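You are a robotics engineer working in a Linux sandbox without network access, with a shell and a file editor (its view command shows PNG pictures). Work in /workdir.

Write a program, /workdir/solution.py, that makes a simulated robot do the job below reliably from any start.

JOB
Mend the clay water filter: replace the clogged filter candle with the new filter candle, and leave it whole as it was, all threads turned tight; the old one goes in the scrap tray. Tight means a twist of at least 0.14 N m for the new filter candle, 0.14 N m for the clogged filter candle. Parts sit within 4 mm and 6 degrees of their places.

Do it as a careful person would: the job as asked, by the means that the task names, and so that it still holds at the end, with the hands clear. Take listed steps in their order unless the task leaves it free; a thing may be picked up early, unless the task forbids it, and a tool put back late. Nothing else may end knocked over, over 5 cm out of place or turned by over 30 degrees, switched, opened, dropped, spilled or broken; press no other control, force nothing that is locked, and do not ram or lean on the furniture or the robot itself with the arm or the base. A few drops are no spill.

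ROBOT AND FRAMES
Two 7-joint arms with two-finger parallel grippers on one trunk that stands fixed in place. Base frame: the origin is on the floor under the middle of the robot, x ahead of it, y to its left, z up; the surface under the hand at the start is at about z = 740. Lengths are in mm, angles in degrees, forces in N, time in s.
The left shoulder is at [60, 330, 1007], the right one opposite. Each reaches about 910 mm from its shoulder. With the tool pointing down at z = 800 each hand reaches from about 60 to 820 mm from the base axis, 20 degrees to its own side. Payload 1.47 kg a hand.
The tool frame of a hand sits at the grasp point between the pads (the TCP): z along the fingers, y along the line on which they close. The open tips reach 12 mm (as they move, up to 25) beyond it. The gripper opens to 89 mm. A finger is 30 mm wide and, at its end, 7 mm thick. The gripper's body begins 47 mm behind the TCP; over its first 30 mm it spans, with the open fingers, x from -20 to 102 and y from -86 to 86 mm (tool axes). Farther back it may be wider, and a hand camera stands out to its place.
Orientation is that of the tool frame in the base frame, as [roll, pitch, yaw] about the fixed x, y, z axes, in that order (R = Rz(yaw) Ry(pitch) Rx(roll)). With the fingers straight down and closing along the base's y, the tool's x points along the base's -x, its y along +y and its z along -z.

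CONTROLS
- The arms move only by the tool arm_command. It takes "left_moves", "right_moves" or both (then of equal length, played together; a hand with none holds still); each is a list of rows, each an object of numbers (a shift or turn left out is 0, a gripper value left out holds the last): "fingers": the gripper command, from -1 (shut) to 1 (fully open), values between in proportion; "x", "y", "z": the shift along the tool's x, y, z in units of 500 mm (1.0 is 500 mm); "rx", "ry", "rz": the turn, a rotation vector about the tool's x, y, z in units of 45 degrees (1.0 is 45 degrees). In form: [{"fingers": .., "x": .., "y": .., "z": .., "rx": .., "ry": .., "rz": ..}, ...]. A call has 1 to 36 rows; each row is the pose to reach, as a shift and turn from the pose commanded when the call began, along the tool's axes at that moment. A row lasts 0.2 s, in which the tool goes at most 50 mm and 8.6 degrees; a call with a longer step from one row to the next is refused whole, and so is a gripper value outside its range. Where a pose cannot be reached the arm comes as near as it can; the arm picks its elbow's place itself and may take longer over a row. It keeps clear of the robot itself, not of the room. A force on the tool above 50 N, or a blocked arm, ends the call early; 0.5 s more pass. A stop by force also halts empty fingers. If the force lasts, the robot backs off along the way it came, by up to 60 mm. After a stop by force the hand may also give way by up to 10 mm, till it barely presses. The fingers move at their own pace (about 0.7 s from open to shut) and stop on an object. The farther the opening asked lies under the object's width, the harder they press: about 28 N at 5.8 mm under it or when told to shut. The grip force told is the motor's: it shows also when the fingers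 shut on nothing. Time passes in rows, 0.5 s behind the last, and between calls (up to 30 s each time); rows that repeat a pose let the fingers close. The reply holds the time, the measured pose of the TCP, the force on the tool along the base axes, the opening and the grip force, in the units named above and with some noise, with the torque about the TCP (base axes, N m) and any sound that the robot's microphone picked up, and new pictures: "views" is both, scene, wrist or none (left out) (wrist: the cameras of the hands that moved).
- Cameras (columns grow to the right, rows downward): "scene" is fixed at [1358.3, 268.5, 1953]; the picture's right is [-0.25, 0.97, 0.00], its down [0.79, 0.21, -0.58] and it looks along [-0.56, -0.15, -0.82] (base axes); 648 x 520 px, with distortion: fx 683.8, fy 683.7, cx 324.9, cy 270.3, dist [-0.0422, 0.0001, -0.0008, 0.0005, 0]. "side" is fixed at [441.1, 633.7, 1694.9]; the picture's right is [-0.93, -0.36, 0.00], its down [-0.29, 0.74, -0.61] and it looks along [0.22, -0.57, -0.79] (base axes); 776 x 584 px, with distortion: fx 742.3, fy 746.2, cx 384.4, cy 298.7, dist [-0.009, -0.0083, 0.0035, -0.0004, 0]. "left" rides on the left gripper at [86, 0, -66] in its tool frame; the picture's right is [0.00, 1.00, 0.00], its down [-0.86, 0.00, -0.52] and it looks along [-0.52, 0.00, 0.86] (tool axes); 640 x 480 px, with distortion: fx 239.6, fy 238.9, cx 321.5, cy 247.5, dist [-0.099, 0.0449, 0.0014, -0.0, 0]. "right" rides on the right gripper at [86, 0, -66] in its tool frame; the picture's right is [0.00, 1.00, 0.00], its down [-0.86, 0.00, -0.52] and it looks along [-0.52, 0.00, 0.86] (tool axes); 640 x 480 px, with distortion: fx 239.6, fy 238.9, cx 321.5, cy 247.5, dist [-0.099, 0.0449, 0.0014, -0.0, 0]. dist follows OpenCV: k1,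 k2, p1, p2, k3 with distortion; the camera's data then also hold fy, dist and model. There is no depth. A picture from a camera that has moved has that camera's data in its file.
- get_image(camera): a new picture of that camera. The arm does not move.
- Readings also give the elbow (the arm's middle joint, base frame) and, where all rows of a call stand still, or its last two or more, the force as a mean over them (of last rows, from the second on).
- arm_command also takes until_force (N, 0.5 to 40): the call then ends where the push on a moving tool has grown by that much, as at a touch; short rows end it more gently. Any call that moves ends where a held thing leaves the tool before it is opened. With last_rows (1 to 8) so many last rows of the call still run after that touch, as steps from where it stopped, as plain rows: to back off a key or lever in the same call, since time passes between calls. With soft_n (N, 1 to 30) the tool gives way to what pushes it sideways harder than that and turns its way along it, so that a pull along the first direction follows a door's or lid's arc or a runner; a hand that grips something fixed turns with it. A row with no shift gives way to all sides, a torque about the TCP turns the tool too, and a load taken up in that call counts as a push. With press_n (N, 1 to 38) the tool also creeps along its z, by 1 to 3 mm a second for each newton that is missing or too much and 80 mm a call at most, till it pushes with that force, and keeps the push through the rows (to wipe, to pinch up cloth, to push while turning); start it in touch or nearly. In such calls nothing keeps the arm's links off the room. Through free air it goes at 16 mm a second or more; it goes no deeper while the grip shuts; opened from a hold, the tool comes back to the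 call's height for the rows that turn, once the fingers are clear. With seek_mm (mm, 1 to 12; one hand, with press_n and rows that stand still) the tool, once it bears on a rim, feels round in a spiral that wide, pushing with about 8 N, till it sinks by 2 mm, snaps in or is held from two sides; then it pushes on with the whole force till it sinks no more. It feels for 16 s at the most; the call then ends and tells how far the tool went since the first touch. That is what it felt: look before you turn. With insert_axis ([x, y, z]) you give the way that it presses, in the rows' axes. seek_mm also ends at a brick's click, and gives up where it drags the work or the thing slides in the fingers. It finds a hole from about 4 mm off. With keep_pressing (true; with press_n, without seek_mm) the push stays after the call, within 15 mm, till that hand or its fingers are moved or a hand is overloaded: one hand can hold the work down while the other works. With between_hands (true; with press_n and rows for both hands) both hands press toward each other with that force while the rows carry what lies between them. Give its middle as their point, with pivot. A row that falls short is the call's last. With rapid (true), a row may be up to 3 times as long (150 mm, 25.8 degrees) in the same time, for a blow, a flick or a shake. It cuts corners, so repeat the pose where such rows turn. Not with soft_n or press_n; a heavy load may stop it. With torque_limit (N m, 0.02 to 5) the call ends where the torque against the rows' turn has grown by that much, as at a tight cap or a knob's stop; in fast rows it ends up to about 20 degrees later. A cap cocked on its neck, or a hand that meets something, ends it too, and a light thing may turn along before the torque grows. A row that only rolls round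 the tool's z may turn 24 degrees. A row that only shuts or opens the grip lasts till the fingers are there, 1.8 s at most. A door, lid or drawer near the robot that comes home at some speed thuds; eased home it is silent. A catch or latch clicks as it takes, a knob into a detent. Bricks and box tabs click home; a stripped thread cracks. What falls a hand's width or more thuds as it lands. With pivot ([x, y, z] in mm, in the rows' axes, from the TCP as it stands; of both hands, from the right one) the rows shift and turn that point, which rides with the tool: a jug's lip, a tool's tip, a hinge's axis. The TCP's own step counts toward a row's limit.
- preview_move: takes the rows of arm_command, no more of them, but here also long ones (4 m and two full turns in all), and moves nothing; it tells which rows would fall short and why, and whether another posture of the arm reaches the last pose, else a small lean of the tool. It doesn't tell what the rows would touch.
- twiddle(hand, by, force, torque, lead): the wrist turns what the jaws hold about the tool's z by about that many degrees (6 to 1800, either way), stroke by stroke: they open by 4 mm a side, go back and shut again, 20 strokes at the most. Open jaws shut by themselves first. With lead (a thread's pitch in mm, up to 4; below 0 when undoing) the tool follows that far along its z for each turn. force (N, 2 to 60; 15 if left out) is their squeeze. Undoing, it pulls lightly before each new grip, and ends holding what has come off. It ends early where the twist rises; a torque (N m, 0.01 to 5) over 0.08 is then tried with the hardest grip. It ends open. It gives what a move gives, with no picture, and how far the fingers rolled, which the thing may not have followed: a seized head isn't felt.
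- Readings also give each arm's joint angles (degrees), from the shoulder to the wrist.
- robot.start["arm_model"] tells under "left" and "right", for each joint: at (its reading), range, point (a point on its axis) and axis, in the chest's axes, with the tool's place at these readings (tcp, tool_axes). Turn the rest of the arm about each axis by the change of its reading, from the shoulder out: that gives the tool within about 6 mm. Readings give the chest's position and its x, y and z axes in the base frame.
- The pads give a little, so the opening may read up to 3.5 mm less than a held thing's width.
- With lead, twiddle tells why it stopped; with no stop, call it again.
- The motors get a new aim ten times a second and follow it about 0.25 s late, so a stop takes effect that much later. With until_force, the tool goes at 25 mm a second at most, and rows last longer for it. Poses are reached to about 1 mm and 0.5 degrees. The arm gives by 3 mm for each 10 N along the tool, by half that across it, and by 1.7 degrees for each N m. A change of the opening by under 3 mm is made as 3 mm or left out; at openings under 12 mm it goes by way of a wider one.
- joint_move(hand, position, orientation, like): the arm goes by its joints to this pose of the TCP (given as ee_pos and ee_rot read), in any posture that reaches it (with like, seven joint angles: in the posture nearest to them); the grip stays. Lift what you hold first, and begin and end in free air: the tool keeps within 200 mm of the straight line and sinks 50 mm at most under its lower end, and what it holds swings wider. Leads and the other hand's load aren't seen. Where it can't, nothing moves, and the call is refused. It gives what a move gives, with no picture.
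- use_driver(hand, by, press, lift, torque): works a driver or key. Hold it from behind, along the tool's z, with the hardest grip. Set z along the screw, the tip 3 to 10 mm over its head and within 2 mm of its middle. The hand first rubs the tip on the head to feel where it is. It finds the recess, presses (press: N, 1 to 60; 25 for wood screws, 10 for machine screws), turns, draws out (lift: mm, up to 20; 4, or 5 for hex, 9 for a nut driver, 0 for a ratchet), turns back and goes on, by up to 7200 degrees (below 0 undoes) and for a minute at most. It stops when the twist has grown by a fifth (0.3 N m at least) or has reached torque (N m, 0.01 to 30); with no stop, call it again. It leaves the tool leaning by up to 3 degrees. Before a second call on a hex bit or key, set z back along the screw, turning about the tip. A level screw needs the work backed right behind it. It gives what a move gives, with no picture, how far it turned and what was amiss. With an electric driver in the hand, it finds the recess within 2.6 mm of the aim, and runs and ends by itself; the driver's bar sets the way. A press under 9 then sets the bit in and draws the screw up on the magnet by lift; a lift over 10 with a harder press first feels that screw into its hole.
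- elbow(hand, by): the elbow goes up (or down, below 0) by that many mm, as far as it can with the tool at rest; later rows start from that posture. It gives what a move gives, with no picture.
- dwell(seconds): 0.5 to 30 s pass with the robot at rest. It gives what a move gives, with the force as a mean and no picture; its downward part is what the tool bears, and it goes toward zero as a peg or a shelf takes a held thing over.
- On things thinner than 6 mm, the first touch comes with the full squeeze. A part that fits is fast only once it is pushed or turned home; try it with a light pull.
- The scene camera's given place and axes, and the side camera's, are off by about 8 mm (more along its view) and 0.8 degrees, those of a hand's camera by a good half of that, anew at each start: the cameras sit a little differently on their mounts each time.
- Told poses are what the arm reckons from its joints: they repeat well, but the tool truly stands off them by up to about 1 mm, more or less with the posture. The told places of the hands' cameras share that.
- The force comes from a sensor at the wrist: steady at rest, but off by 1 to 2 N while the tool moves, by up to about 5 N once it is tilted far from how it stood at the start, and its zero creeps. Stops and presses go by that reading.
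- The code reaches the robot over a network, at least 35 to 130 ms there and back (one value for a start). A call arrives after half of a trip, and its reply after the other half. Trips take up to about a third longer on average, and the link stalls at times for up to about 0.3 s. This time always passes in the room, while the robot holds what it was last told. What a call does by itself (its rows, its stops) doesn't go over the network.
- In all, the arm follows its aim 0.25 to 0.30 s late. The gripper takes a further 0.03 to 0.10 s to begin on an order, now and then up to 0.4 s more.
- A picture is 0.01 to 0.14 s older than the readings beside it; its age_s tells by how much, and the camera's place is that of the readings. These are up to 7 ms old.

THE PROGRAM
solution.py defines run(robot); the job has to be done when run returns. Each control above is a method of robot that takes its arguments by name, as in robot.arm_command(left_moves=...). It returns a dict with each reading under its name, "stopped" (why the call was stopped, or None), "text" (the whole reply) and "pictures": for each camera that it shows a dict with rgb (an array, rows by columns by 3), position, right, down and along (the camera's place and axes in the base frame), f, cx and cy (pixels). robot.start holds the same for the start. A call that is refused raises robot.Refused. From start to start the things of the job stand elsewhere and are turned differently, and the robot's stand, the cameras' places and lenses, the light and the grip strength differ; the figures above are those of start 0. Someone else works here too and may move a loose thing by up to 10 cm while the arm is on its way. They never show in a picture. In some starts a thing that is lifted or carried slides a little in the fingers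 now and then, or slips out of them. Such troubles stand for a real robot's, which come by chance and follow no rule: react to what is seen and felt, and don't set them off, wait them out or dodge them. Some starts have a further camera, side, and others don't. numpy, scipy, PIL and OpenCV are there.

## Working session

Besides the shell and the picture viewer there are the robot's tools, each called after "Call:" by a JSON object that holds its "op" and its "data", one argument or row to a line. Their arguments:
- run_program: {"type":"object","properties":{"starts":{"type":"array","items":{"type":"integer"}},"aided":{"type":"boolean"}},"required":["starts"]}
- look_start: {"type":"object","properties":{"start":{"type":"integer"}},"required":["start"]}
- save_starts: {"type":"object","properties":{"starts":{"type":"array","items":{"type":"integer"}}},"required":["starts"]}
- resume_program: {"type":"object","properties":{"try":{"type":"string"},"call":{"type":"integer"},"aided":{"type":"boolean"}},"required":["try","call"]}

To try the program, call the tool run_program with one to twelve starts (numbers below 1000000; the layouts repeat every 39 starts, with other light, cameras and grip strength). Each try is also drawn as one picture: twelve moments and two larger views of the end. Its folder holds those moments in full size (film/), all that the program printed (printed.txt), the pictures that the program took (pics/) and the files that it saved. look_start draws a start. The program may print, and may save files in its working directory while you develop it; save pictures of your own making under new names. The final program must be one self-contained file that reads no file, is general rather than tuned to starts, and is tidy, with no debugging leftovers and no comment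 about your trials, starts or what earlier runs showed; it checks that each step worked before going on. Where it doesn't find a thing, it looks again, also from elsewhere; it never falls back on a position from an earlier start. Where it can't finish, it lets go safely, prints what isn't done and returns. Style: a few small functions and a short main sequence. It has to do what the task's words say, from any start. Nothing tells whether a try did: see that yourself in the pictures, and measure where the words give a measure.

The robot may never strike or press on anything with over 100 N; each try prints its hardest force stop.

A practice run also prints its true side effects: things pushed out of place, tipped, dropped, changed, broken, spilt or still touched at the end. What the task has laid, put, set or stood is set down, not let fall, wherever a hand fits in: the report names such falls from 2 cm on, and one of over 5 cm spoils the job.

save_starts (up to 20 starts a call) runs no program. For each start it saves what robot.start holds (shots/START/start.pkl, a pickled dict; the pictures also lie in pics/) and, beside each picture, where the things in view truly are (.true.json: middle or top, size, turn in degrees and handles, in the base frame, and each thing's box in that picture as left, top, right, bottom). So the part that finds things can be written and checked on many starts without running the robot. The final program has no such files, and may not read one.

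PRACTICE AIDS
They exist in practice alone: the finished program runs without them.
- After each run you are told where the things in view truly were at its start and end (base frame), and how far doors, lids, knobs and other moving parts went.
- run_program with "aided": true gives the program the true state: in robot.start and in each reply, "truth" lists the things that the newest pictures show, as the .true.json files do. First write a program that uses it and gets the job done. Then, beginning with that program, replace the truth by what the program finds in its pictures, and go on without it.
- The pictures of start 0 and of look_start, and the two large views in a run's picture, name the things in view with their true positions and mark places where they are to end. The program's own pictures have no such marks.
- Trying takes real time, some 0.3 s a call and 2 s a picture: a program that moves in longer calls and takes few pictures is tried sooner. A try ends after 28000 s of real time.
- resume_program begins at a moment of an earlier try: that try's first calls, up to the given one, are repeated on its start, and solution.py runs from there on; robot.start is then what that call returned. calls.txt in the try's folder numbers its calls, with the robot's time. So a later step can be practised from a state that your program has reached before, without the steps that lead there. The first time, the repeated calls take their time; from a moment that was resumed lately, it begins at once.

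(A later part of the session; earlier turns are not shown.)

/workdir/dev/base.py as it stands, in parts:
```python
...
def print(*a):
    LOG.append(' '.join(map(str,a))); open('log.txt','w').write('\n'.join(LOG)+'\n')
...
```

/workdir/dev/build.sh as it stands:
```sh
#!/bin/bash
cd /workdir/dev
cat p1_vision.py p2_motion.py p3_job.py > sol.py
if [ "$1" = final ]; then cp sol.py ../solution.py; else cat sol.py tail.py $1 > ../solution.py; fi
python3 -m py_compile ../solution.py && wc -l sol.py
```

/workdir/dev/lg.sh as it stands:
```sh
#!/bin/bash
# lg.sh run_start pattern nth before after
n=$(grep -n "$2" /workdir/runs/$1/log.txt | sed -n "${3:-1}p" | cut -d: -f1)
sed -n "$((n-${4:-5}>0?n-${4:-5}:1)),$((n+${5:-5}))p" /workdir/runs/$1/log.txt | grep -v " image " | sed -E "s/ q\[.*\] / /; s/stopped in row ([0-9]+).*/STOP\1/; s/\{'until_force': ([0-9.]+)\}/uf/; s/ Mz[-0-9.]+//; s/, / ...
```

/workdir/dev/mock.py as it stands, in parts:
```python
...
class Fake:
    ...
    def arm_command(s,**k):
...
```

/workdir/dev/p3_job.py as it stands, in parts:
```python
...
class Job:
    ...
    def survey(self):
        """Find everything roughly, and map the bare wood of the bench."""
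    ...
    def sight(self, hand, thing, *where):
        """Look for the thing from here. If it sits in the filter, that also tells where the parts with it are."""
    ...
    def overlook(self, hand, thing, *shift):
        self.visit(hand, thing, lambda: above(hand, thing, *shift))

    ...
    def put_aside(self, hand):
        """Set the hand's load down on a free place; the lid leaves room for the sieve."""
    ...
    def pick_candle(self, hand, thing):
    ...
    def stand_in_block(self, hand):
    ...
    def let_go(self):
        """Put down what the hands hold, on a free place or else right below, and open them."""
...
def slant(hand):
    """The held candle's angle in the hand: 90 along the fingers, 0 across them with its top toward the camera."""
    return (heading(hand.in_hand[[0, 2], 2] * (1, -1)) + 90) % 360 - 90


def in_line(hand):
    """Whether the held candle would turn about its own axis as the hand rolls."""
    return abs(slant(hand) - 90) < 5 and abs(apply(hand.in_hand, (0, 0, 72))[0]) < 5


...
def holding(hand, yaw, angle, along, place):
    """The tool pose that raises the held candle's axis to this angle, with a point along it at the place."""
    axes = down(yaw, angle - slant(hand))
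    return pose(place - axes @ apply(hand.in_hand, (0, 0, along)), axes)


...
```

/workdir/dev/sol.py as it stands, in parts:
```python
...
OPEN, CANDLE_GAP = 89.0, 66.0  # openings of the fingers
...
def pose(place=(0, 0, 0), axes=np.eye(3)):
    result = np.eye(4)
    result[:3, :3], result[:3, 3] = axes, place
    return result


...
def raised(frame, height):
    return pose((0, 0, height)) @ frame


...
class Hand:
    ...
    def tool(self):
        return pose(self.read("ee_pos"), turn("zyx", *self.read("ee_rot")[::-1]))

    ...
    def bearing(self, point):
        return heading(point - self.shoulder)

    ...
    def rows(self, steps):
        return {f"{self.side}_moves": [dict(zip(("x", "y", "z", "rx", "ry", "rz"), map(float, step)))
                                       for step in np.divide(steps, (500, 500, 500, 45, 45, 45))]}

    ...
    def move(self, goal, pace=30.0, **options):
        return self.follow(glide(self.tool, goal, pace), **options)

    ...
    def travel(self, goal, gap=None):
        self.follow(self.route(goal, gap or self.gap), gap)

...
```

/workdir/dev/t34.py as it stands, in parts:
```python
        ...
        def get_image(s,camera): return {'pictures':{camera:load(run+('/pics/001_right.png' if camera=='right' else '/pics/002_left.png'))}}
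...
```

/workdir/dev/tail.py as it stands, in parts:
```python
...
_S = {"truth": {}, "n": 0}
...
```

Call:
{"op": "run_program", "data": {
  "starts": [59,60,53,64,65,66,67,68,69,70,71,72]
}}

```text
start 59: the program ran to its end; ended at 436 s after 225 calls; force stops 0; side effects: none; picture: runs/017_start59/film.png
truly, at the start (base frame, mm): clay lid middle [680.0, -50.0, 903.0], turned -90.0 degrees; new filter candle middle [678.0, -228.0, 766.0], turned 172.0 degrees; scrap top [565.0, 170.0, 744.0], turned -90.0 degrees; candle block middle [570.0, -240.0, 749.0], turned -90.0 degrees; upper filter jar middle [680.0, -50.0, 808.0], turned -90.0 degrees; scrap tray middle [565.0, 170.0, 754.0], turned -90.0 degrees
truly, at the end (base frame, mm): clay lid middle [681.0, -50.0, 903.0], turned -90.0 degrees; new filter candle middle [680.0, -50.0, 809.0], turned 41.0 degrees; clogged filter candle middle [550.0, 188.0, 770.0], turned -29.0 degrees; scrap top [565.0, 170.0, 744.0], turned -90.0 degrees; candle block middle [570.0, -240.0, 749.0], turned -90.0 degrees; scrap tray middle [565.0, 170.0, 754.0], turned -90.0 degrees
The filter is mended.

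start 60: the program ran to its end; ended at 406 s after 219 calls; force stops 0; side effects: none; picture: runs/017_start60/film.png
truly, at the start (base frame, mm): clay lid middle [630.0, -100.0, 903.0], turned -90.0 degrees; new filter candle middle [633.0, -269.0, 766.0], turned 172.0 degrees; scrap top [515.0, 120.0, 744.0], turned -90.0 degrees; scrap tray middle [515.0, 120.0, 754.0], turned -90.0 degrees; candle block middle [520.0, -290.0, 749.0], turned -90.0 degrees; upper filter jar middle [630.0, -100.0, 808.0], turned -90.0 degrees
truly, at the end (base frame, mm): clay lid middle [631.0, -101.0, 903.0], turned -90.0 degrees; new filter candle middle [630.0, -100.0, 809.0], turned 62.0 degrees; clogged filter candle middle [520.0, 127.0, 770.0], turned -27.0 degrees; scrap top [515.0, 120.0, 744.0], turned -90.0 degrees; candle block middle [520.0, -290.0, 749.0], turned -90.0 degrees; scrap tray middle [515.0, 120.0, 754.0], turned -90.0 degrees; upper filter jar middle [630.0, -100.0, 808.0], turned -90.0 degrees
The filter is mended.

start 53: the program ran to its end; ended at 375 s after 199 calls; force stops 0; side effects: none; picture: runs/017_start53/film.png
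truly, at the start (base frame, mm): clay lid middle [630.0, 50.0, 903.0], turned -90.0 degrees; new filter candle middle [507.0, -239.0, 766.0], turned 176.0 degrees; scrap top [515.0, 270.0, 744.0], turned -90.0 degrees; candle block middle [520.0, -140.0, 749.0], turned -90.0 degrees; upper filter jar middle [630.0, 50.0, 808.0], turned -90.0 degrees; scrap tray middle [515.0, 270.0, 754.0], turned -90.0 degrees
truly, at the end (base frame, mm): clay lid middle [631.0, 50.0, 903.0], turned -90.0 degrees; new filter candle middle [630.0, 50.0, 809.0], turned 109.0 degrees; clogged filter candle middle [513.0, 273.0, 770.0], turned -166.0 degrees; scrap top [515.0, 270.0, 744.0], turned -90.0 degrees; scrap tray middle [515.0, 270.0, 754.0], turned -90.0 degrees; candle block middle [520.0, -140.0, 749.0], turned -90.0 degrees
The filter is mended.

start 64: the program ran to its end; ended at 404 s after 217 calls; force stops 0; side effects: none; picture: runs/017_start64/film.png
truly, at the start (base frame, mm): clay lid middle [630.0, -50.0, 903.0], turned -90.0 degrees; new filter candle middle [633.0, -238.0, 766.0], turned 67.0 degrees; scrap top [515.0, 170.0, 744.0], turned -90.0 degrees; candle block middle [520.0, -240.0, 749.0], turned -90.0 degrees; scrap tray middle [515.0, 170.0, 754.0], turned -90.0 degrees
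truly, at the end (base frame, mm): clay lid middle [632.0, -49.0, 903.0], turned -90.0 degrees; new filter candle middle [630.0, -50.0, 809.0], turned 95.0 degrees; clogged filter candle middle [527.0, 170.0, 770.0], turned -24.0 degrees; scrap top [515.0, 170.0, 744.0], turned -90.0 degrees; candle block middle [520.0, -240.0, 749.0], turned -90.0 degrees; scrap tray middle [515.0, 170.0, 754.0], turned -90.0 degrees
The filter is mended.

start 65: the program ran to its end; ended at 390 s after 203 calls; force stops 0; side effects: none; picture: runs/017_start65/film.png
truly, at the start (base frame, mm): clay lid middle [580.0, 0.0, 903.0], turned -90.0 degrees; new filter candle middle [463.0, -264.0, 766.0], turned -82.0 degrees; scrap top [465.0, 220.0, 744.0], turned -90.0 degrees; scrap tray middle [465.0, 220.0, 754.0], turned -90.0 degrees; candle block middle [567.0, -196.0, 749.0], turned -82.0 degrees; upper filter jar middle [580.0, 0.0, 808.0], turned -90.0 degrees
truly, at the end (base frame, mm): clay lid middle [583.0, -2.0, 903.0], turned -90.0 degrees; new filter candle middle [581.0, -1.0, 809.0], turned -64.0 degrees; clogged filter candle middle [466.0, 229.0, 770.0], turned -30.0 degrees; scrap top [465.0, 220.0, 744.0], turned -90.0 degrees; scrap tray middle [465.0, 220.0, 754.0], turned -90.0 degrees; candle block middle [567.0, -196.0, 749.0], turned -82.0 degrees
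The filter is mended.

start 66: the program ran to its end; ended at 364 s after 201 calls; force stops 0; side effects: none; picture: runs/017_start66/film.png
truly, at the start (base frame, mm): clay lid middle [630.0, -50.0, 903.0], turned -90.0 degrees; new filter candle middle [667.0, -248.0, 766.0], turned -10.0 degrees; scrap top [515.0, 170.0, 744.0], turned -90.0 degrees; scrap tray middle [515.0, 170.0, 754.0], turned -90.0 degrees; candle block middle [520.0, -240.0, 749.0], turned -90.0 degrees
truly, at the end (base frame, mm): clay lid middle [632.0, -50.0, 903.0], turned -90.0 degrees; new filter candle middle [630.0, -50.0, 809.0], turned 99.0 degrees; clogged filter candle middle [527.0, 170.0, 770.0], turned -23.0 degrees; scrap top [515.0, 170.0, 744.0], turned -90.0 degrees; candle block middle [520.0, -240.0, 749.0], turned -90.0 degrees; scrap tray middle [515.0, 170.0, 754.0], turned -90.0 degrees
The filter is mended.

start 67: the program ran to its end; ended at 359 s after 199 calls; force stops 0; side effects: none; picture: runs/017_start67/film.png
truly, at the start (base frame, mm): clay lid middle [630.0, 100.0, 903.0], turned -90.0 degrees; new filter candle middle [548.0, -155.0, 766.0], turned 4.0 degrees; scrap top [515.0, 320.0, 744.0], turned -90.0 degrees; scrap tray middle [515.0, 320.0, 754.0], turned -90.0 degrees; candle block middle [520.0, -90.0, 749.0], turned -90.0 degrees; upper filter jar middle [630.0, 100.0, 808.0], turned -90.0 degrees
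truly, at the end (base frame, mm): clay lid middle [632.0, 100.0, 903.0], turned -90.0 degrees; new filter candle middle [630.0, 100.0, 809.0], turned 110.0 degrees; clogged filter candle middle [513.0, 324.0, 770.0], turned -165.0 degrees; scrap top [515.0, 320.0, 744.0], turned -90.0 degrees; scrap tray middle [515.0, 320.0, 754.0], turned -90.0 degrees; candle block middle [520.0, -90.0, 749.0], turned -90.0 degrees; upper filter jar middle [630.0, 100.0, 808.0], turned -90.0 degrees
The filter is mended.

start 68: the program ran to its end; ended at 372 s after 200 calls; force stops 0; side effects: none; picture: runs/017_start68/film.png
truly, at the start (base frame, mm): clay lid middle [580.0, 50.0, 903.0], turned -90.0 degrees; new filter candle middle [423.0, -32.0, 766.0], turned -117.0 degrees; scrap top [465.0, 270.0, 744.0], turned -90.0 degrees; scrap tray middle [465.0, 270.0, 754.0], turned -90.0 degrees; candle block middle [470.0, -140.0, 749.0], turned -90.0 degrees; upper filter jar middle [580.0, 50.0, 808.0], turned -90.0 degrees
truly, at the end (base frame, mm): clay lid middle [582.0, 49.0, 903.0], turned -89.0 degrees; new filter candle middle [580.0, 50.0, 809.0], turned 101.0 degrees; clogged filter candle middle [480.0, 270.0, 770.0], turned -31.0 degrees; scrap top [465.0, 270.0, 744.0], turned -90.0 degrees; scrap tray middle [465.0, 270.0, 754.0], turned -90.0 degrees; candle block middle [470.0, -140.0, 749.0], turned -90.0 degrees; upper filter jar middle [580.0, 50.0, 808.0], turned -90.0 degrees
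The filter is mended.

start 69: the program ran to its end; ended at 408 s after 218 calls; force stops 0; side effects: none; picture: runs/017_start69/film.png
truly, at the start (base frame, mm): clay lid middle [580.0, 0.0, 903.0], turned -90.0 degrees; new filter candle middle [404.0, -243.0, 766.0], turned -33.0 degrees; scrap top [465.0, 220.0, 744.0], turned -90.0 degrees; scrap tray middle [465.0, 220.0, 754.0], turned -90.0 degrees; upper filter jar middle [580.0, 0.0, 808.0], turned -90.0 degrees; candle block middle [470.0, -190.0, 749.0], turned -90.0 degrees
truly, at the end (base frame, mm): clay lid middle [582.0, -1.0, 903.0], turned -92.0 degrees; new filter candle middle [580.0, 0.0, 809.0], turned 22.0 degrees; clogged filter candle middle [468.0, 226.0, 770.0], turned -27.0 degrees; scrap top [465.0, 220.0, 744.0], turned -90.0 degrees; scrap tray middle [465.0, 220.0, 754.0], turned -90.0 degrees; candle block middle [464.0, -191.0, 749.0], turned -95.0 degrees
Setback: the new candle slipped out of the fingers.
The filter is mended.

start 70: the program ran to its end; ended at 391 s after 199 calls; force stops 0; side effects: none; picture: runs/017_start70/film.png
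truly, at the start (base frame, mm): clay lid middle [580.0, 0.0, 903.0], turned -90.0 degrees; new filter candle middle [587.0, -220.0, 766.0], turned -128.0 degrees; scrap top [465.0, 220.0, 744.0], turned -90.0 degrees; scrap tray middle [465.0, 220.0, 754.0], turned -90.0 degrees; upper filter jar middle [580.0, 0.0, 808.0], turned -90.0 degrees; candle block middle [470.0, -190.0, 749.0], turned -90.0 degrees
truly, at the end (base frame, mm): clay lid middle [582.0, -1.0, 903.0], turned -91.0 degrees; new filter candle middle [580.0, 0.0, 809.0], turned 112.0 degrees; clogged filter candle middle [469.0, 225.0, 770.0], turned -27.0 degrees; scrap top [465.0, 220.0, 744.0], turned -90.0 degrees; scrap tray middle [465.0, 220.0, 754.0], turned -90.0 degrees; candle block middle [470.0, -189.0, 749.0], turned -90.0 degrees
The filter is mended.

start 71: the program ran to its end; ended at 280 s after 158 calls; force stops 0; side effects: fl candle broken; picture: runs/017_start71/film.png
truly, at the start (base frame, mm): clay lid middle [630.0, 50.0, 903.0], turned -90.0 degrees; new filter candle middle [670.0, -139.0, 766.0], turned 43.0 degrees; scrap top [515.0, 270.0, 744.0], turned -90.0 degrees; scrap tray middle [515.0, 270.0, 754.0], turned -90.0 degrees; candle block middle [520.0, -140.0, 749.0], turned -90.0 degrees
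truly, at the end (base frame, mm): filter sieve middle [710.0, 261.0, 757.0], turned -89.0 degrees; clay lid middle [661.0, 480.0, 775.0], turned -90.0 degrees; new filter candle middle [-9582.0, 9324.0, -59978.0], turned -168.0 degrees; clogged filter candle middle [514.0, 263.0, 770.0], turned -165.0 degrees; scrap top [515.0, 270.0, 744.0], turned -90.0 degrees; scrap tray middle [515.0, 270.0, 754.0], turned -90.0 degrees; upper filter jar middle [631.0, 49.0, 808.0], turned -90.0 degrees; candle block middle [520.0, -140.0, 749.0], turned -90.0 degrees; leaflet middle [941.0, 369.0, 873.0], turned -70.0 degrees
Setback: the sieve slipped out of the fingers.
Setback: the new candle slipped out of the fingers.
Setback: there is no room to grip the new candle.
Setback: there is no room to grip the new candle.
Setback: there is no room to grip the new candle.
CAPPED

start 72: the program ran to its end; ended at 402 s after 206 calls; force stops 0; side effects: none; picture: runs/017_start72/film.png
truly, at the start (base frame, mm): clay lid middle [680.0, -50.0, 903.0], turned -90.0 degrees; new filter candle middle [712.0, -253.0, 766.0], turned -155.0 degrees; scrap top [565.0, 170.0, 744.0], turned -90.0 degrees; scrap tray middle [565.0, 170.0, 754.0], turned -90.0 degrees; candle block middle [570.0, -240.0, 749.0], turned -90.0 degrees
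truly, at the end (base frame, mm): clay lid middle [681.0, -50.0, 903.0], turned -91.0 degrees; new filter candle middle [680.0, -50.0, 809.0], turned 86.0 degrees; clogged filter candle middle [579.0, 169.0, 770.0], turned -23.0 degrees; scrap top [565.0, 170.0, 744.0], turned -90.0 degrees; candle block middle [570.0, -240.0, 749.0], turned -90.0 degrees; scrap tray middle [565.0, 170.0, 754.0], turned -90.0 degrees
The filter is mended.
```

```bash
cd /workdir/dev; ./lg.sh 017_start71 "SETBACK.*new candle slipped" 1 16 16; grep -n heard ../runs/017_*/log.txt | sed -E 's/ r\[.*q\[[^]]*\]//' | cut -c9-250; ./lg.sh 017_start69 "SETBACK.*new candle slipped" 1 6 8
```

```text
   spot new candle True [0.97] [520.3 -138.7 795.0] ax[0.001,-0.001,1.0] yaw 0.0 
   spot block True [0.59,0.38,0.59,0.45,0.24] [520.3 -140.8 749.1] ax[0.0,-0.0,1.0] yaw -0.0 
> pick_candle new candle
#132 [235] l n4  p[520.6 -138.8 889.5] r[-179.8 -0.1 -45.6] F[0.0 0.5 0.4] g88.9 q7 3  
   spot new candle True [0.97] [520.7 -138.9 795.2] ax[-0.0,-0.001,1.0] yaw -0.0 
> take new candle
#134 [236] l n1  p[520.5 -138.8 889.5] r[-179.8 0.0 -45.6] F[0.0 0.5 0.4] g65.9 q7 3  
#135 [238] l n4  p[520.4 -139.1 865.7] r[179.9 0.2 -45.6] F[0.2 0.4 0.5] g65.9 q7 2  
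#136 [240] l n7 uf p[520.8 -139.5 829.8] r[179.9 0.2 -45.6] F[-0.1 0.3 0.6] g65.9 q7 2  
#137 [242] l n1  p[520.8 -139.6 830.1] r[-180.0 -0.1 -45.3] F[-0.5 0.6 0.4] g49.9 q7 3  
#138 [244] l n7 uf p[520.7 -139.2 855.1] r[-180.0 -0.1 -45.3] F[-0.2 0.3 -1.4] g49.9 q7 3  
   hold new candle [0.89] change [0.4 0.1 -1.4 0.0 -0.2 -0.0] [520.6 -139.1 821.6] tilt 0.1 
#140 [246] l n22  p[520.7 -139.1 974.0] r[-180.0 -0.1 -45.3] F[-0.7 0.6 1.0] g0.0 q7 2 STOP4
! SETBACK fit_new the new candle slipped out of the fingers
> let_go
#141 [247] l n1  p[520.5 -139.1 973.8] r[-180.0 0.1 -45.3] F[-0.2 0.3 0.4] g65.9 q7 2  ['heard: crash']
> fit_new
#142 [249] l n6  p[504.8 -123.1 1070.3] r[-180.0 -0.2 -45.3] F[-0.1 0.6 0.1] g88.9 q7 2  
   spot new candle False [0.19,0.42,0.41,0.09,0.35,0.14,0.4,0.42,0.23,0.51,0.32,0.37,0.27] [520.6 -139.0 940.5] ax[0.001,-0.002,1.0] yaw 0.2 
> look_around new candle
#144 [254] l n12  p[563.7 195.1 1047.5] r[179.9 -25.1 -15.2] F[0.2 0.6 0.4] g88.9 q7 1  
   spot new candle False [0.3,0.26,0.34,0.36,0.0,0.37,0.27,0.39,0.32,0.3,0.35,0.38] [520.6 -139.0 940.5] ax[0.001,-0.002,1.0] yaw 0.2 
#146 [260] l n12  p[624.0 535.7 1047.1] r[-179.8 -24.7 19.9] F[-0.3 0.4 0.5] g88.9 q7 -2  
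   spot new candle False [0.34,0.21,0.37,0.3,0.0,0.29,0.39,0.39,0.41,0.38,0.28,0.31] [520.6 -139.0 940.5] ax[0.001,-0.002,1.0] yaw 0.2 
#148 [267] l n17  p[631.8 -0.8 1046.7] r[-179.6 -24.9 -30.2] F[0.2 0.6 0.4] g88.9 q7 0  
   spot new candle True [0.2,0.83,0.41,0.3] [511.3 269.4 766.2] ax[-0.272,0.962,-0.024] yaw -74.2 
017_start71/log.txt:220:#141 [247] l n1  p[520.5 -139.1 973.8]  ['heard: crash']
   spot block True [1.0] [470.6 -189.4 749.6] ax[0.0,-0.0,1.0] yaw 0.1 
   hold new candle [0.75,0.85,0.75,0.68,0.53,0.84,0.46,0.48,0.36] change [0.4 0.3 -0.6 0.0 0.2 0.0] [401.3 -213.7 828.0] tilt 68.0 
#107 preview every row is in reach
#108 [193] r n20  p[472.7 -193.0 878.9] r[178.6 -67.8 119.8] F[-0.6 0.2 -1.9] g0.0 q7 -148 STOP18
! SETBACK stand_in_block the new candle slipped out of the fingers
> let_go
#109 [194] r n1  p[472.4 -192.9 878.8] r[178.8 -67.8 119.7] F[-0.7 -0.1 -2.5] g65.9 q7 -148  
> fit_new
#110 [199] r n22  p[471.8 -190.1 987.3] r[-179.9 0.0 18.5] F[0.1 0.2 0.4] g88.8 q7 -5  
   spot new candle False [0.01,0.39,0.32,0.38,0.31,0.07,0.39,0.53,0.36,0.24,0.08,0.16,0.24] [471.5 -189.9 857.4] ax[-0.009,-0.0,1.0] yaw 118.5 
> look_around new candle
#112 [203] r n8  p[561.8 -193.9 1047.3] r[179.7 -24.9 15.5] F[0.9 0.7 1.2] g88.8 q7 -8  
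```

View /workdir/runs/017_start71/film.png

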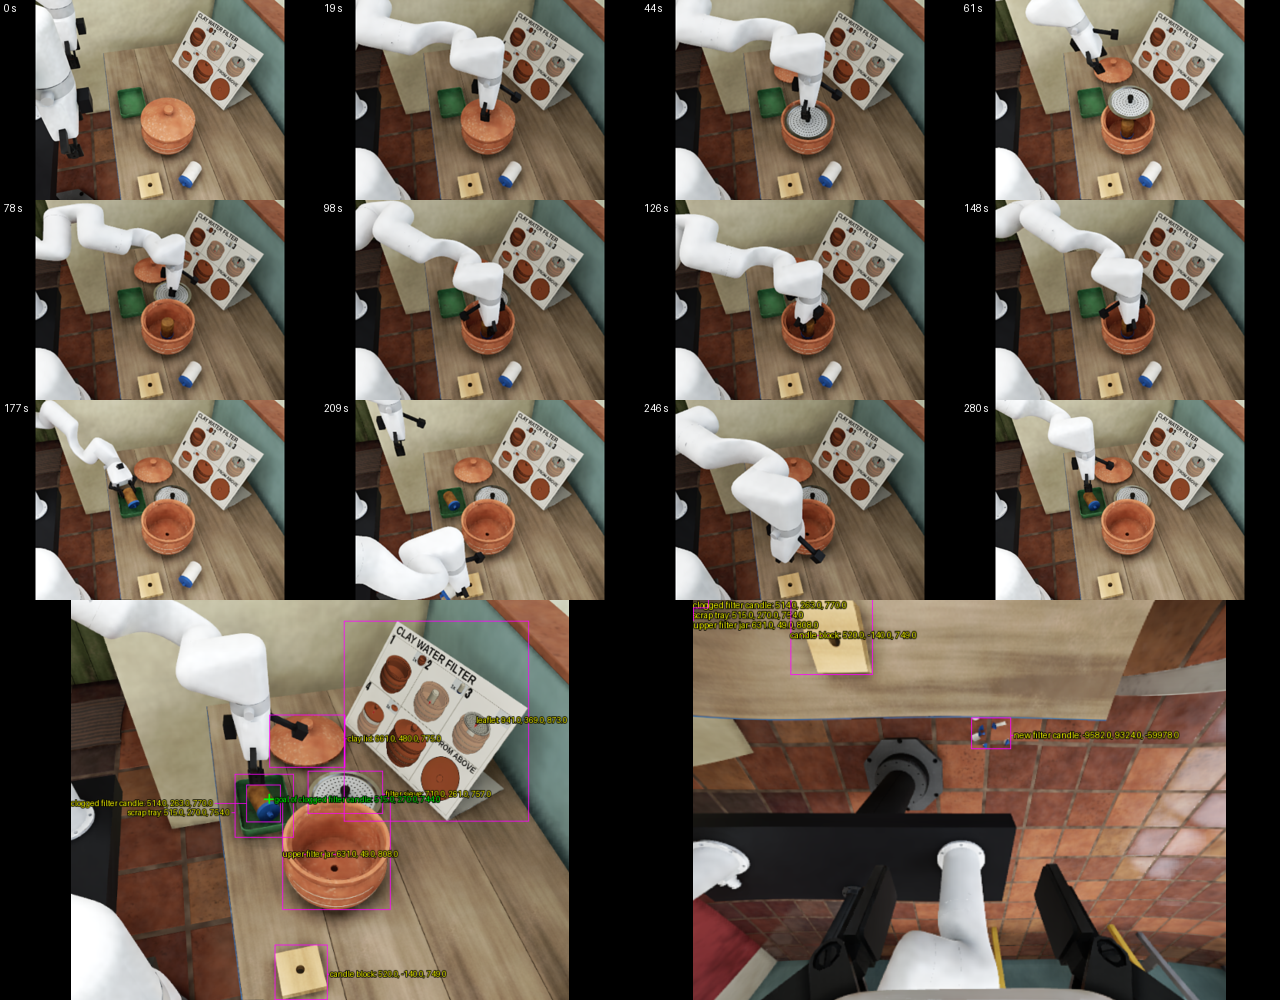

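```bash
cd /workdir/dev; cat > x5.py <<'E'


# practice-only: where does a dropped candle end up
_CAP, _MAXSET = 1100, 9
def _run(robot):
    job = Job(robot); job.survey(); rng = np.random.default_rng(); out = []
    hand = job.right
    def where():
        r = robot.get_image(camera="scene"); t = _S["truth"].get("new filter candle")
        if not t: robot.get_image(camera="right"); t = _S["truth"].get("new filter candle")
        return t
    try:
        for trial in range(8):
            kind = rng.choice(list("ABBCDE"))
            for _ in range(6):
                try:
                    job.overlook(hand, job.new); job.sight(hand, job.block); job.pick_candle(hand, job.new)
                    if in_line(hand) or (kind == "E" and slant(hand) < 30): break
                    job.stand_in_block(hand) if 5 < slant(hand) < 140 else job.put_aside(hand)
                except Setback: job.let_go()
            else: break
            J, B = job.jar.pose[:3, 3], job.block.pose[:3, 3]
            porch = J + (30, -165, 0)
            place = {"A": B + (2, 1, 125), "B": porch + (0, 0, 150), "C": porch + (0, -30, 25), "D": B + (J - B) * 0.3 + (0, 0, 150), "E": porch + (0, -30, 170)}[kind]
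            if kind == "E" and slant(hand) < 30: goal = holding(hand, hand.bearing(place), 0, 37, place)
            else: kind = kind.replace("E", "B"); goal = holding(hand, hand.bearing(place), 90, -12, place)
            hand.travel(goal)
            start = job.new.middle; v = hand.tool[:3, :3].T @ ((14, 0, 0) if kind == "C" else (0, 0, 12))
            moves = hand.rows([(*(v * k), 0, 0, 0) for k in (1, 2, 3, 4)]); moves["right_moves"][0]["fingers"] = 56 / OPEN * 2 - 1
            hand.held = None; hand.readings.update(robot.arm_command(**moves))
            hand.move(raised(hand.tool, 1000 - hand.tool[2, 3])); r = robot._r.dwell(seconds=6); t = where()
            if not t or t["centre"][2] < 700: out.append(f"{kind}:LOST"); break
            d = np.array(t["centre"]) - start; out.append(f"{kind}:{d[0]:.0f},{d[1]:.0f}" + ("" if t["centre"][2] == 766 else f"z{t['centre'][2]:.0f}"))
            job.new.pose = pose(t["centre"]) @ pose((0, 0, -37))
    finally: print(*out)
E
./build.sh x5.py
```

```text
1081 sol.py
```

Call:
{"op": "run_program", "data": {
  "starts": [1,2,4,5,6,7,8,9,10,12,13,14],
  "aided": true
}}

```text
start 1: the program ran to its end; ended at 296 s after 182 calls; force stops 0; side effects: fl candle was dropped, not set down; picture: runs/018_start1/film.png
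truly, at the start (base frame, mm): clay lid middle [580.0, 0.0, 903.0], turned -90.0 degrees; new filter candle middle [510.0, -263.0, 766.0], turned 27.0 degrees; scrap top [465.0, 220.0, 744.0], turned -90.0 degrees; scrap tray middle [465.0, 220.0, 754.0], turned -90.0 degrees; candle block middle [470.0, -190.0, 749.0], turned -90.0 degrees; upper filter jar middle [580.0, 0.0, 808.0], turned -90.0 degrees
truly, at the end (base frame, mm): clay lid middle [580.0, 0.0, 903.0], turned -90.0 degrees; new filter candle middle [476.0, -253.0, 776.0], turned -179.0 degrees; scrap top [465.0, 220.0, 744.0], turned -90.0 degrees; candle block middle [465.0, -188.0, 749.0], turned -90.0 degrees; upper filter jar middle [580.0, 0.0, 808.0], turned -90.0 degrees; scrap tray middle [465.0, 220.0, 754.0], turned -90.0 degrees
E:6,-1 E:8,14 A:-6,-1z795 B:-2,-0z789 D:-54,41 E:6,11 B:-0,0z789 A:9,-67z776

start 2: the program ran to its end; ended at 301 s after 176 calls; force stops 0; side effects: fl candle was dropped, not set down; picture: runs/018_start2/film.png
truly, at the start (base frame, mm): clay lid middle [630.0, -50.0, 903.0], turned -90.0 degrees; new filter candle middle [571.0, -335.0, 766.0], turned 55.0 degrees; scrap top [515.0, 170.0, 744.0], turned -90.0 degrees; candle block middle [520.0, -240.0, 749.0], turned -90.0 degrees; scrap tray middle [515.0, 170.0, 754.0], turned -90.0 degrees
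truly, at the end (base frame, mm): clay lid middle [630.0, -50.0, 903.0], turned -90.0 degrees; new filter candle middle [649.0, -271.0, 766.0], turned -1.0 degrees; scrap top [515.0, 170.0, 744.0], turned -90.0 degrees; upper filter jar middle [630.0, -50.0, 808.0], turned -90.0 degrees; candle block middle [520.0, -241.0, 749.0], turned -91.0 degrees; scrap tray middle [515.0, 170.0, 754.0], turned -90.0 degrees; leaflet middle [889.0, 117.0, 873.0], turned -100.0 degrees
C:-0,0z789 B:-2,1z789 D:-44,36 B:-1,0z789 C:0,-0z789 B:-2,-0z789 C:1,1z789 B:-5,-55

start 4: the program ran to its end; ended at 272 s after 156 calls; force stops 0; side effects: fl candle was dropped, not set down; picture: runs/018_start4/film.png
truly, at the start (base frame, mm): clay lid middle [630.0, 0.0, 903.0], turned -90.0 degrees; new filter candle middle [508.0, -319.0, 766.0], turned -111.0 degrees; scrap top [515.0, 220.0, 744.0], turned -90.0 degrees; candle block middle [530.0, -212.0, 749.0], turned -116.0 degrees; scrap tray middle [515.0, 220.0, 754.0], turned -90.0 degrees; upper filter jar middle [630.0, 0.0, 808.0], turned -90.0 degrees
truly, at the end (base frame, mm): clay lid middle [630.0, 0.0, 903.0], turned -90.0 degrees; new filter candle middle [716.0, -212.0, 766.0], turned 86.0 degrees; scrap top [515.0, 220.0, 744.0], turned -90.0 degrees; upper filter jar middle [630.0, 0.0, 808.0], turned -90.0 degrees; candle block middle [530.0, -212.0, 749.0], turned -116.0 degrees; scrap tray middle [515.0, 220.0, 754.0], turned -90.0 degrees; lower filter jar middle [970.0, -470.0, 832.0], turned -90.0 degrees
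C:-1,1z789 D:-1,0z789 C:3,0z789 D:-3,0z789 B:-3,0z789 B:-1,1z789 B:-0,0z789 C:58,-15

start 5: the program ran to its end; ended at 327 s after 200 calls; force stops 0; side effects: fl candle was dropped, not set down; picture: runs/018_start5/film.png
truly, at the start (base frame, mm): clay lid middle [580.0, 0.0, 903.0], turned -90.0 degrees; new filter candle middle [440.0, -304.0, 766.0], turned -107.0 degrees; scrap top [465.0, 220.0, 744.0], turned -90.0 degrees; scrap tray middle [465.0, 220.0, 754.0], turned -90.0 degrees; candle block middle [470.0, -190.0, 749.0], turned -90.0 degrees; upper filter jar middle [580.0, 0.0, 808.0], turned -90.0 degrees
truly, at the end (base frame, mm): clay lid middle [580.0, 0.0, 903.0], turned -90.0 degrees; new filter candle middle [445.0, -96.0, 766.0], turned 42.0 degrees; scrap top [465.0, 220.0, 744.0], turned -90.0 degrees; candle block middle [468.0, -192.0, 749.0], turned -89.0 degrees; upper filter jar middle [580.0, 0.0, 808.0], turned -90.0 degrees; scrap tray middle [465.0, 220.0, 754.0], turned -90.0 degrees
D:-56,41 C:59,-0 A:-8,-4z795 A:-4,0z795 B:-0,-1z789 B:-1,-1z789 B:-2,-1z789 D:-55,38

start 6: the program ran to its end; ended at 328 s after 203 calls; force stops 0; side effects: fl candle was dropped, not set down; picture: runs/018_start6/film.png
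truly, at the start (base frame, mm): clay lid middle [630.0, 0.0, 903.0], turned -90.0 degrees; new filter candle middle [639.0, -251.0, 766.0], turned 115.0 degrees; scrap top [515.0, 220.0, 744.0], turned -90.0 degrees; scrap tray middle [515.0, 220.0, 754.0], turned -90.0 degrees; candle block middle [520.0, -190.0, 749.0], turned -90.0 degrees
truly, at the end (base frame, mm): clay lid middle [630.0, 0.0, 903.0], turned -90.0 degrees; new filter candle middle [653.0, -167.0, 789.0], turned 169.0 degrees; scrap top [515.0, 220.0, 744.0], turned -90.0 degrees; upper filter jar middle [630.0, 0.0, 808.0], turned -90.0 degrees; candle block middle [521.0, -193.0, 749.0], turned -89.0 degrees; scrap tray middle [515.0, 220.0, 754.0], turned -90.0 degrees
D:-53,24 E:-5,10 E:8,-17 A:-1,-1z795 D:-63,25 B:-1,-2z789 B:0,-1z789 B:-1,-0z789

start 7: the program ran to its end; ended at 108 s after 69 calls; force stops 0; side effects: none; picture: runs/018_start7/film.png
truly, at the start (base frame, mm): clay lid middle [580.0, 50.0, 903.0], turned -90.0 degrees; new filter candle middle [461.0, -258.0, 766.0], turned 79.0 degrees; scrap top [465.0, 270.0, 744.0], turned -90.0 degrees; scrap tray middle [465.0, 270.0, 754.0], turned -90.0 degrees; upper filter jar middle [580.0, 50.0, 808.0], turned -90.0 degrees; candle block middle [470.0, -140.0, 749.0], turned -90.0 degrees
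truly, at the end (base frame, mm): clay lid middle [580.0, 50.0, 903.0], turned -90.0 degrees; new filter candle middle [420.0, -47.0, 766.0], turned 67.0 degrees; scrap top [465.0, 270.0, 744.0], turned -90.0 degrees; upper filter jar middle [580.0, 50.0, 808.0], turned -90.0 degrees; candle block middle [469.0, -140.0, 749.0], turned -90.0 degrees; scrap tray middle [465.0, 270.0, 754.0], turned -90.0 degrees
D:-46,40
Traceback (most recent call last):
  File "solution.py", line 1149, in run
    try: _run(_Proxy(robot))
         ~~~~^^^^^^^^^^^^^^^
  File "solution.py", line 1178, in _run
    hand.travel(goal)
    ~~~~~~~~~~~^^^^^^
  File "solution.py", line 572, in travel
    self.follow(self.route(goal, gap or self.gap), gap)
    ~~~~~~~~~~~^^^^^^^^^^^^^^^^^^^^^^^^^^^^^^^^^^^^^^^^
  File "solution.py", line 548, in follow
    stopped = self.play([offset(self.tool, tool) for tool in part], gap, **options)
  File "solution.py", line 536, in play
    raise Setback(f"the {lost.name} slipped out of the fingers")
<run_path>.Setback: the new candle slipped out of the fingers

start 8: the program ran to its end; ended at 235 s after 152 calls; force stops 0; side effects: fl candle was dropped, not set down; picture: runs/018_start8/film.png
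truly, at the start (base frame, mm): clay lid middle [580.0, -50.0, 903.0], turned -90.0 degrees; new filter candle middle [588.0, -227.0, 766.0], turned -30.0 degrees; scrap top [465.0, 170.0, 744.0], turned -90.0 degrees; candle block middle [470.0, -240.0, 749.0], turned -90.0 degrees; upper filter jar middle [580.0, -50.0, 808.0], turned -90.0 degrees; scrap tray middle [465.0, 170.0, 754.0], turned -90.0 degrees
truly, at the end (base frame, mm): clay lid middle [580.0, -50.0, 903.0], turned -90.0 degrees; new filter candle middle [607.0, -215.0, 789.0], turned -32.0 degrees; scrap top [465.0, 170.0, 744.0], turned -90.0 degrees; upper filter jar middle [580.0, -50.0, 808.0], turned -90.0 degrees; candle block middle [471.0, -240.0, 749.0], turned -90.0 degrees; scrap tray middle [465.0, 170.0, 754.0], turned -90.0 degrees
C:0,-2z789 B:-1,-3z789 A:-3,-1z795 A:-4,-0z795 B:-1,-1z789 C:-1,-2z789 B:-1,1z789 B:-1,-1z789

start 9: the program ran to its end; ended at 432 s after 272 calls; force stops 0; side effects: fl candle was dropped, not set down; picture: runs/018_start9/film.png
truly, at the start (base frame, mm): clay lid middle [580.0, 50.0, 903.0], turned -90.0 degrees; new filter candle middle [501.0, -271.0, 766.0], turned -53.0 degrees; scrap top [465.0, 270.0, 744.0], turned -90.0 degrees; scrap tray middle [465.0, 270.0, 754.0], turned -90.0 degrees; upper filter jar middle [580.0, 50.0, 808.0], turned -90.0 degrees
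truly, at the end (base frame, mm): clay lid middle [581.0, 53.0, 903.0], turned -89.0 degrees; new filter candle middle [607.0, -119.0, 789.0], turned -113.0 degrees; scrap top [465.0, 270.0, 744.0], turned -90.0 degrees; candle block middle [571.0, -190.0, 749.0], turned -48.0 degrees; upper filter jar middle [580.0, 50.0, 808.0], turned -90.0 degrees; scrap tray middle [465.0, 270.0, 754.0], turned -90.0 degrees
B:-1,-1z789 B:46,43 C:40,36 D:-83,-7 C:41,29 B:-1,-1z789 B:-55,35 B:-0,-1z789

start 10: the program ran to its end; ended at 401 s after 248 calls; force stops 0; side effects: fl candle was dropped, not set down; picture: runs/018_start10/film.png
truly, at the start (base frame, mm): clay lid middle [580.0, 0.0, 903.0], turned -90.0 degrees; new filter candle middle [499.0, -241.0, 766.0], turned -93.0 degrees; scrap top [465.0, 220.0, 744.0], turned -90.0 degrees; candle block middle [605.0, -222.0, 749.0], turned -84.0 degrees; upper filter jar middle [580.0, 0.0, 808.0], turned -90.0 degrees; scrap tray middle [465.0, 220.0, 754.0], turned -90.0 degrees
truly, at the end (base frame, mm): clay lid middle [580.0, 0.0, 903.0], turned -90.0 degrees; new filter candle middle [607.0, -146.0, 785.0], turned 96.0 degrees; scrap top [465.0, 220.0, 744.0], turned -90.0 degrees; candle block middle [603.0, -222.0, 749.0], turned -83.0 degrees; upper filter jar middle [580.0, 1.0, 808.0], turned -90.0 degrees; scrap tray middle [465.0, 220.0, 754.0], turned -90.0 degrees
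B:-2,23z785 B:-2,21z785 E:-36,-2z783 D:60,18 A:-1,2z795 C:-0,0z807 B:68,20 B:2,20z785

start 12: the program ran to its end; ended at 354 s after 211 calls; force stops 0; side effects: fl candle was dropped, not set down; picture: runs/018_start12/film.png
truly, at the start (base frame, mm): clay lid middle [580.0, 0.0, 903.0], turned -90.0 degrees; new filter candle middle [553.0, -271.0, 766.0], turned 6.0 degrees; scrap top [465.0, 220.0, 744.0], turned -90.0 degrees; candle block middle [470.0, -190.0, 749.0], turned -90.0 degrees; scrap tray middle [465.0, 220.0, 754.0], turned -90.0 degrees; upper filter jar middle [580.0, 0.0, 808.0], turned -90.0 degrees
truly, at the end (base frame, mm): clay lid middle [580.0, 0.0, 903.0], turned -90.0 degrees; new filter candle middle [606.0, -168.0, 789.0], turned -154.0 degrees; scrap top [465.0, 220.0, 744.0], turned -90.0 degrees; upper filter jar middle [580.0, 0.0, 808.0], turned -90.0 degrees; candle block middle [470.0, -191.0, 749.0], turned -90.0 degrees; scrap tray middle [465.0, 220.0, 754.0], turned -90.0 degrees
B:-2,-0z789 B:-1,-0z789 C:0,1z789 B:-1,1z789 B:-2,-1z789 A:-2,-3z795 D:-97,42 B:-2,1z789

start 13: the program ran to its end; ended at 499 s after 323 calls; force stops 0; side effects: fl candle was dropped, not set down; picture: runs/018_start13/film.png
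truly, at the start (base frame, mm): clay lid middle [580.0, 0.0, 903.0], turned -90.0 degrees; new filter candle middle [511.0, -282.0, 766.0], turned -86.0 degrees; scrap top [465.0, 220.0, 744.0], turned -90.0 degrees; scrap tray middle [465.0, 220.0, 754.0], turned -90.0 degrees; candle block middle [548.0, -212.0, 749.0], turned -88.0 degrees; upper filter jar middle [580.0, 0.0, 808.0], turned -90.0 degrees
truly, at the end (base frame, mm): clay lid middle [578.0, 3.0, 903.0], turned -90.0 degrees; new filter candle middle [494.0, -134.0, 766.0], turned 65.0 degrees; scrap top [465.0, 220.0, 744.0], turned -90.0 degrees; upper filter jar middle [579.0, 1.0, 808.0], turned -90.0 degrees; candle block middle [549.0, -212.0, 749.0], turned -87.0 degrees; scrap tray middle [465.0, 220.0, 754.0], turned -90.0 degrees
C:59,9 A:-3,-1z795 C:56,6 C:67,-3 A:-1,-0z795 B:63,48 B:58,40 D:-64,15

start 14: the program ran to its end; ended at 360 s after 209 calls; force stops 0; side effects: fl candle was dropped, not set down; picture: runs/018_start14/film.png
truly, at the start (base frame, mm): clay lid middle [630.0, 50.0, 903.0], turned -90.0 degrees; new filter candle middle [507.0, -239.0, 766.0], turned 176.0 degrees; scrap top [515.0, 270.0, 744.0], turned -90.0 degrees; candle block middle [520.0, -140.0, 749.0], turned -90.0 degrees; upper filter jar middle [630.0, 50.0, 808.0], turned -90.0 degrees
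truly, at the end (base frame, mm): clay lid middle [630.0, 50.0, 903.0], turned -90.0 degrees; new filter candle middle [492.0, -58.0, 766.0], turned -127.0 degrees; scrap top [515.0, 270.0, 744.0], turned -90.0 degrees; candle block middle [521.0, -141.0, 749.0], turned -87.0 degrees; upper filter jar middle [630.0, 50.0, 808.0], turned -90.0 degrees; scrap tray middle [515.0, 270.0, 754.0], turned -90.0 degrees
B:-1,0z789 C:1,1z789 B:-0,1z789 B:-0,1z789 B:-3,1z789 A:-11,-67z776 D:-63,38 D:-61,27
```

```bash
cd /workdir/dev; ./lg.sh 017_start69 "SETBACK.*new candle slipped" 1 0 14 | grep spot; tail -22 ../runs/018_start7/log.txt | head -9 | cut -c1-200; ./lg.sh 010_start10 "SETBACK.*new candle slipped" 1 2 10 | cut -c1-170; ls ../runs/017_start71/film
```

```text
   spot new candle False [0.01,0.39,0.32,0.38,0.31,0.07,0.39,0.53,0.36,0.24,0.08,0.16,0.24] [471.5 -189.9 857.4] ax[-0.009,-0.0,1.0] yaw 118.5 
   spot new candle True [0.68,0.26,0.59,0.28,0.09,0.89,0.61,0.75,0.36,0.29,0.2,0.07] [768.3 -263.0 771.0] ax[0.147,0.987,0.071] yaw 81.3 
   spot new candle True [0.8,0.89] [769.3 -263.8 766.5] ax[0.192,0.981,-0.023] yaw -101.1 
#64 [102] r n7 {'until_force': 6} p[436.5 -30.4 770.1] r[-180.0 21.2 145.9] F[1.3 0.8 -0.7] Mz-0.06 g66.0 q7 -68 q[46, 21, -1, 128, -39, 33]  
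#65 [104] r n1  p[436.3 -30.3 770.1] r[179.6 21.4 145.8] F[1.2 0.8 -0.6] Mz-0.07 g49.2 q7 -68 q[46, 21, -2, 128, -40, 33]  
#66 [106] r n7 {'until_force': 11} p[436.1 -29.6 794.8] r[179.7 21.4 145.8] F[1.4 0.7 -1.9] Mz-0.07 g49.2 q7 -70 q[45, 17, 0, 128, -37, 36]  
#67 image right no readings
   hold new candle [0.74, 0.56, 0.54, 0.43, 0.42, 0.28, 0.43, 0.37, 0.32] change [-0.4 -0.0 0.5 -0.0 -0.1 -0.1] [455.6 -42.8 790.7] tilt 91.5 T[456.0, -43.0, 790.0] y-116.0 t91
#68 [108] r n22  p[436.2 -30.2 962.1] r[179.8 21.1 146.1] F[1.0 0.4 -1.4] Mz-0.06 g0.0 q7 -86 q[44, 0, 4, 120, -25, 58] stopped in row 5 (right hand): the held thing left the tool; the commanded pose 
Traceback (most recent call last):
  File "solution.py", line 1149, in run
    try: _run(_Proxy(robot))
> stand_in_block
#102 [185] r n22  p[476.8 -242.8 878.7] r[179.7 21.3 -175.9] F[0.3 0.1 -0.2] g0.0 q7 -172 STOP4
! SETBACK stand_in_block the new candle slipped out of the fingers
> let_go
#103 [187] r n1  p[476.9 -242.8 878.8] r[179.7 21.3 -175.9] F[0.3 0.2 0.0] g65.9 q7 -172  
> fit_new
#104 [192] r n22  p[449.0 -250.8 1003.7] r[179.9 5.3 54.3] F[0.4 0.1 -0.5] g88.7 q7 -46  
#105 [194] r n8  p[440.6 -253.1 1004.8] r[-179.9 -0.1 11.7] F[0.1 0.2 -0.3] g88.7 q7 -10  
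   spot new candle True [0.28,0.98,0.76,0.15,0.24] [494.6 -262.5 766.3] ax[-0.983,-0.184,-0.023] yaw 10.6 T[495.0,-262.0,766.0] y-81.0 t91
#107 [196] r n6  p[433.9 -271.9 896.7] r[-179.9 0.0 8.9] F[0.5 0.3 -0.2] g88.7 q7 -8  
   spot new candle True [0.96] [494.1 -262.2 766.3] ax[-0.983,-0.184,-0.023] yaw 10.6 T[495.0,-262.0,766.0] y-81.0 t91
00_0s.png
01_19s.png
02_44s.png
03_61s.png
04_78s.png
05_98s.png
06_126s.png
07_148s.png
08_177s.png
09_209s.png
10_246s.png
11_280s.png
```

```bash
cd /workdir/dev; ls; cat build.sh; wc -l p1_vision.py p2_motion.py p3_job.py; ls ../runs | tail -15
```

```text
base.py
build.sh
ch1.py
ch2.py
ds.py
e1.py
ed.py
fing.py
geo.py
lg.sh
list.py
m1.png
m2.png
mock.py
mont.py
p1_old.py
p1_vision.py
p2_motion.py
p3_job.py
ref.npy
sol.py
t1.py
t10.py
t11.py
t12.py
t13.py
t14.py
t15.py
t16.py
t17.py
t18.py
t19.py
t2.py
t20.py
t21.py
t22.py
t23.py
t24.py
t25.py
t26.py
t27.py
t28.py
t29.py
t3.py
t30.py
t31.py
t32.py
t33.py
t34.py
t35.py
t36.py
t37.py
t38.py
t39.py
t4.py
t40.py
t41.py
t42.py
t43.py
t5.py
t6.py
t7.py
t8.py
t9.py
tail.py
v1
x1.py
x2.py
x3.py
x4.py
x5.py
z.png
z2.png
#!/bin/bash
cd /workdir/dev
cat p1_vision.py p2_motion.py p3_job.py > sol.py
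if [ "$1" = final ]; then cp sol.py ../solution.py; else cat sol.py tail.py $1 > ../solution.py; fi
python3 -m py_compile ../solution.py && wc -l sol.py
  352 p1_vision.py
  314 p2_motion.py
  415 p3_job.py
 1081 total
017_start70
017_start71
017_start72
018_start1
018_start10
018_start12
018_start13
018_start14
018_start2
018_start4
018_start5
018_start6
018_start7
018_start8
018_start9
```

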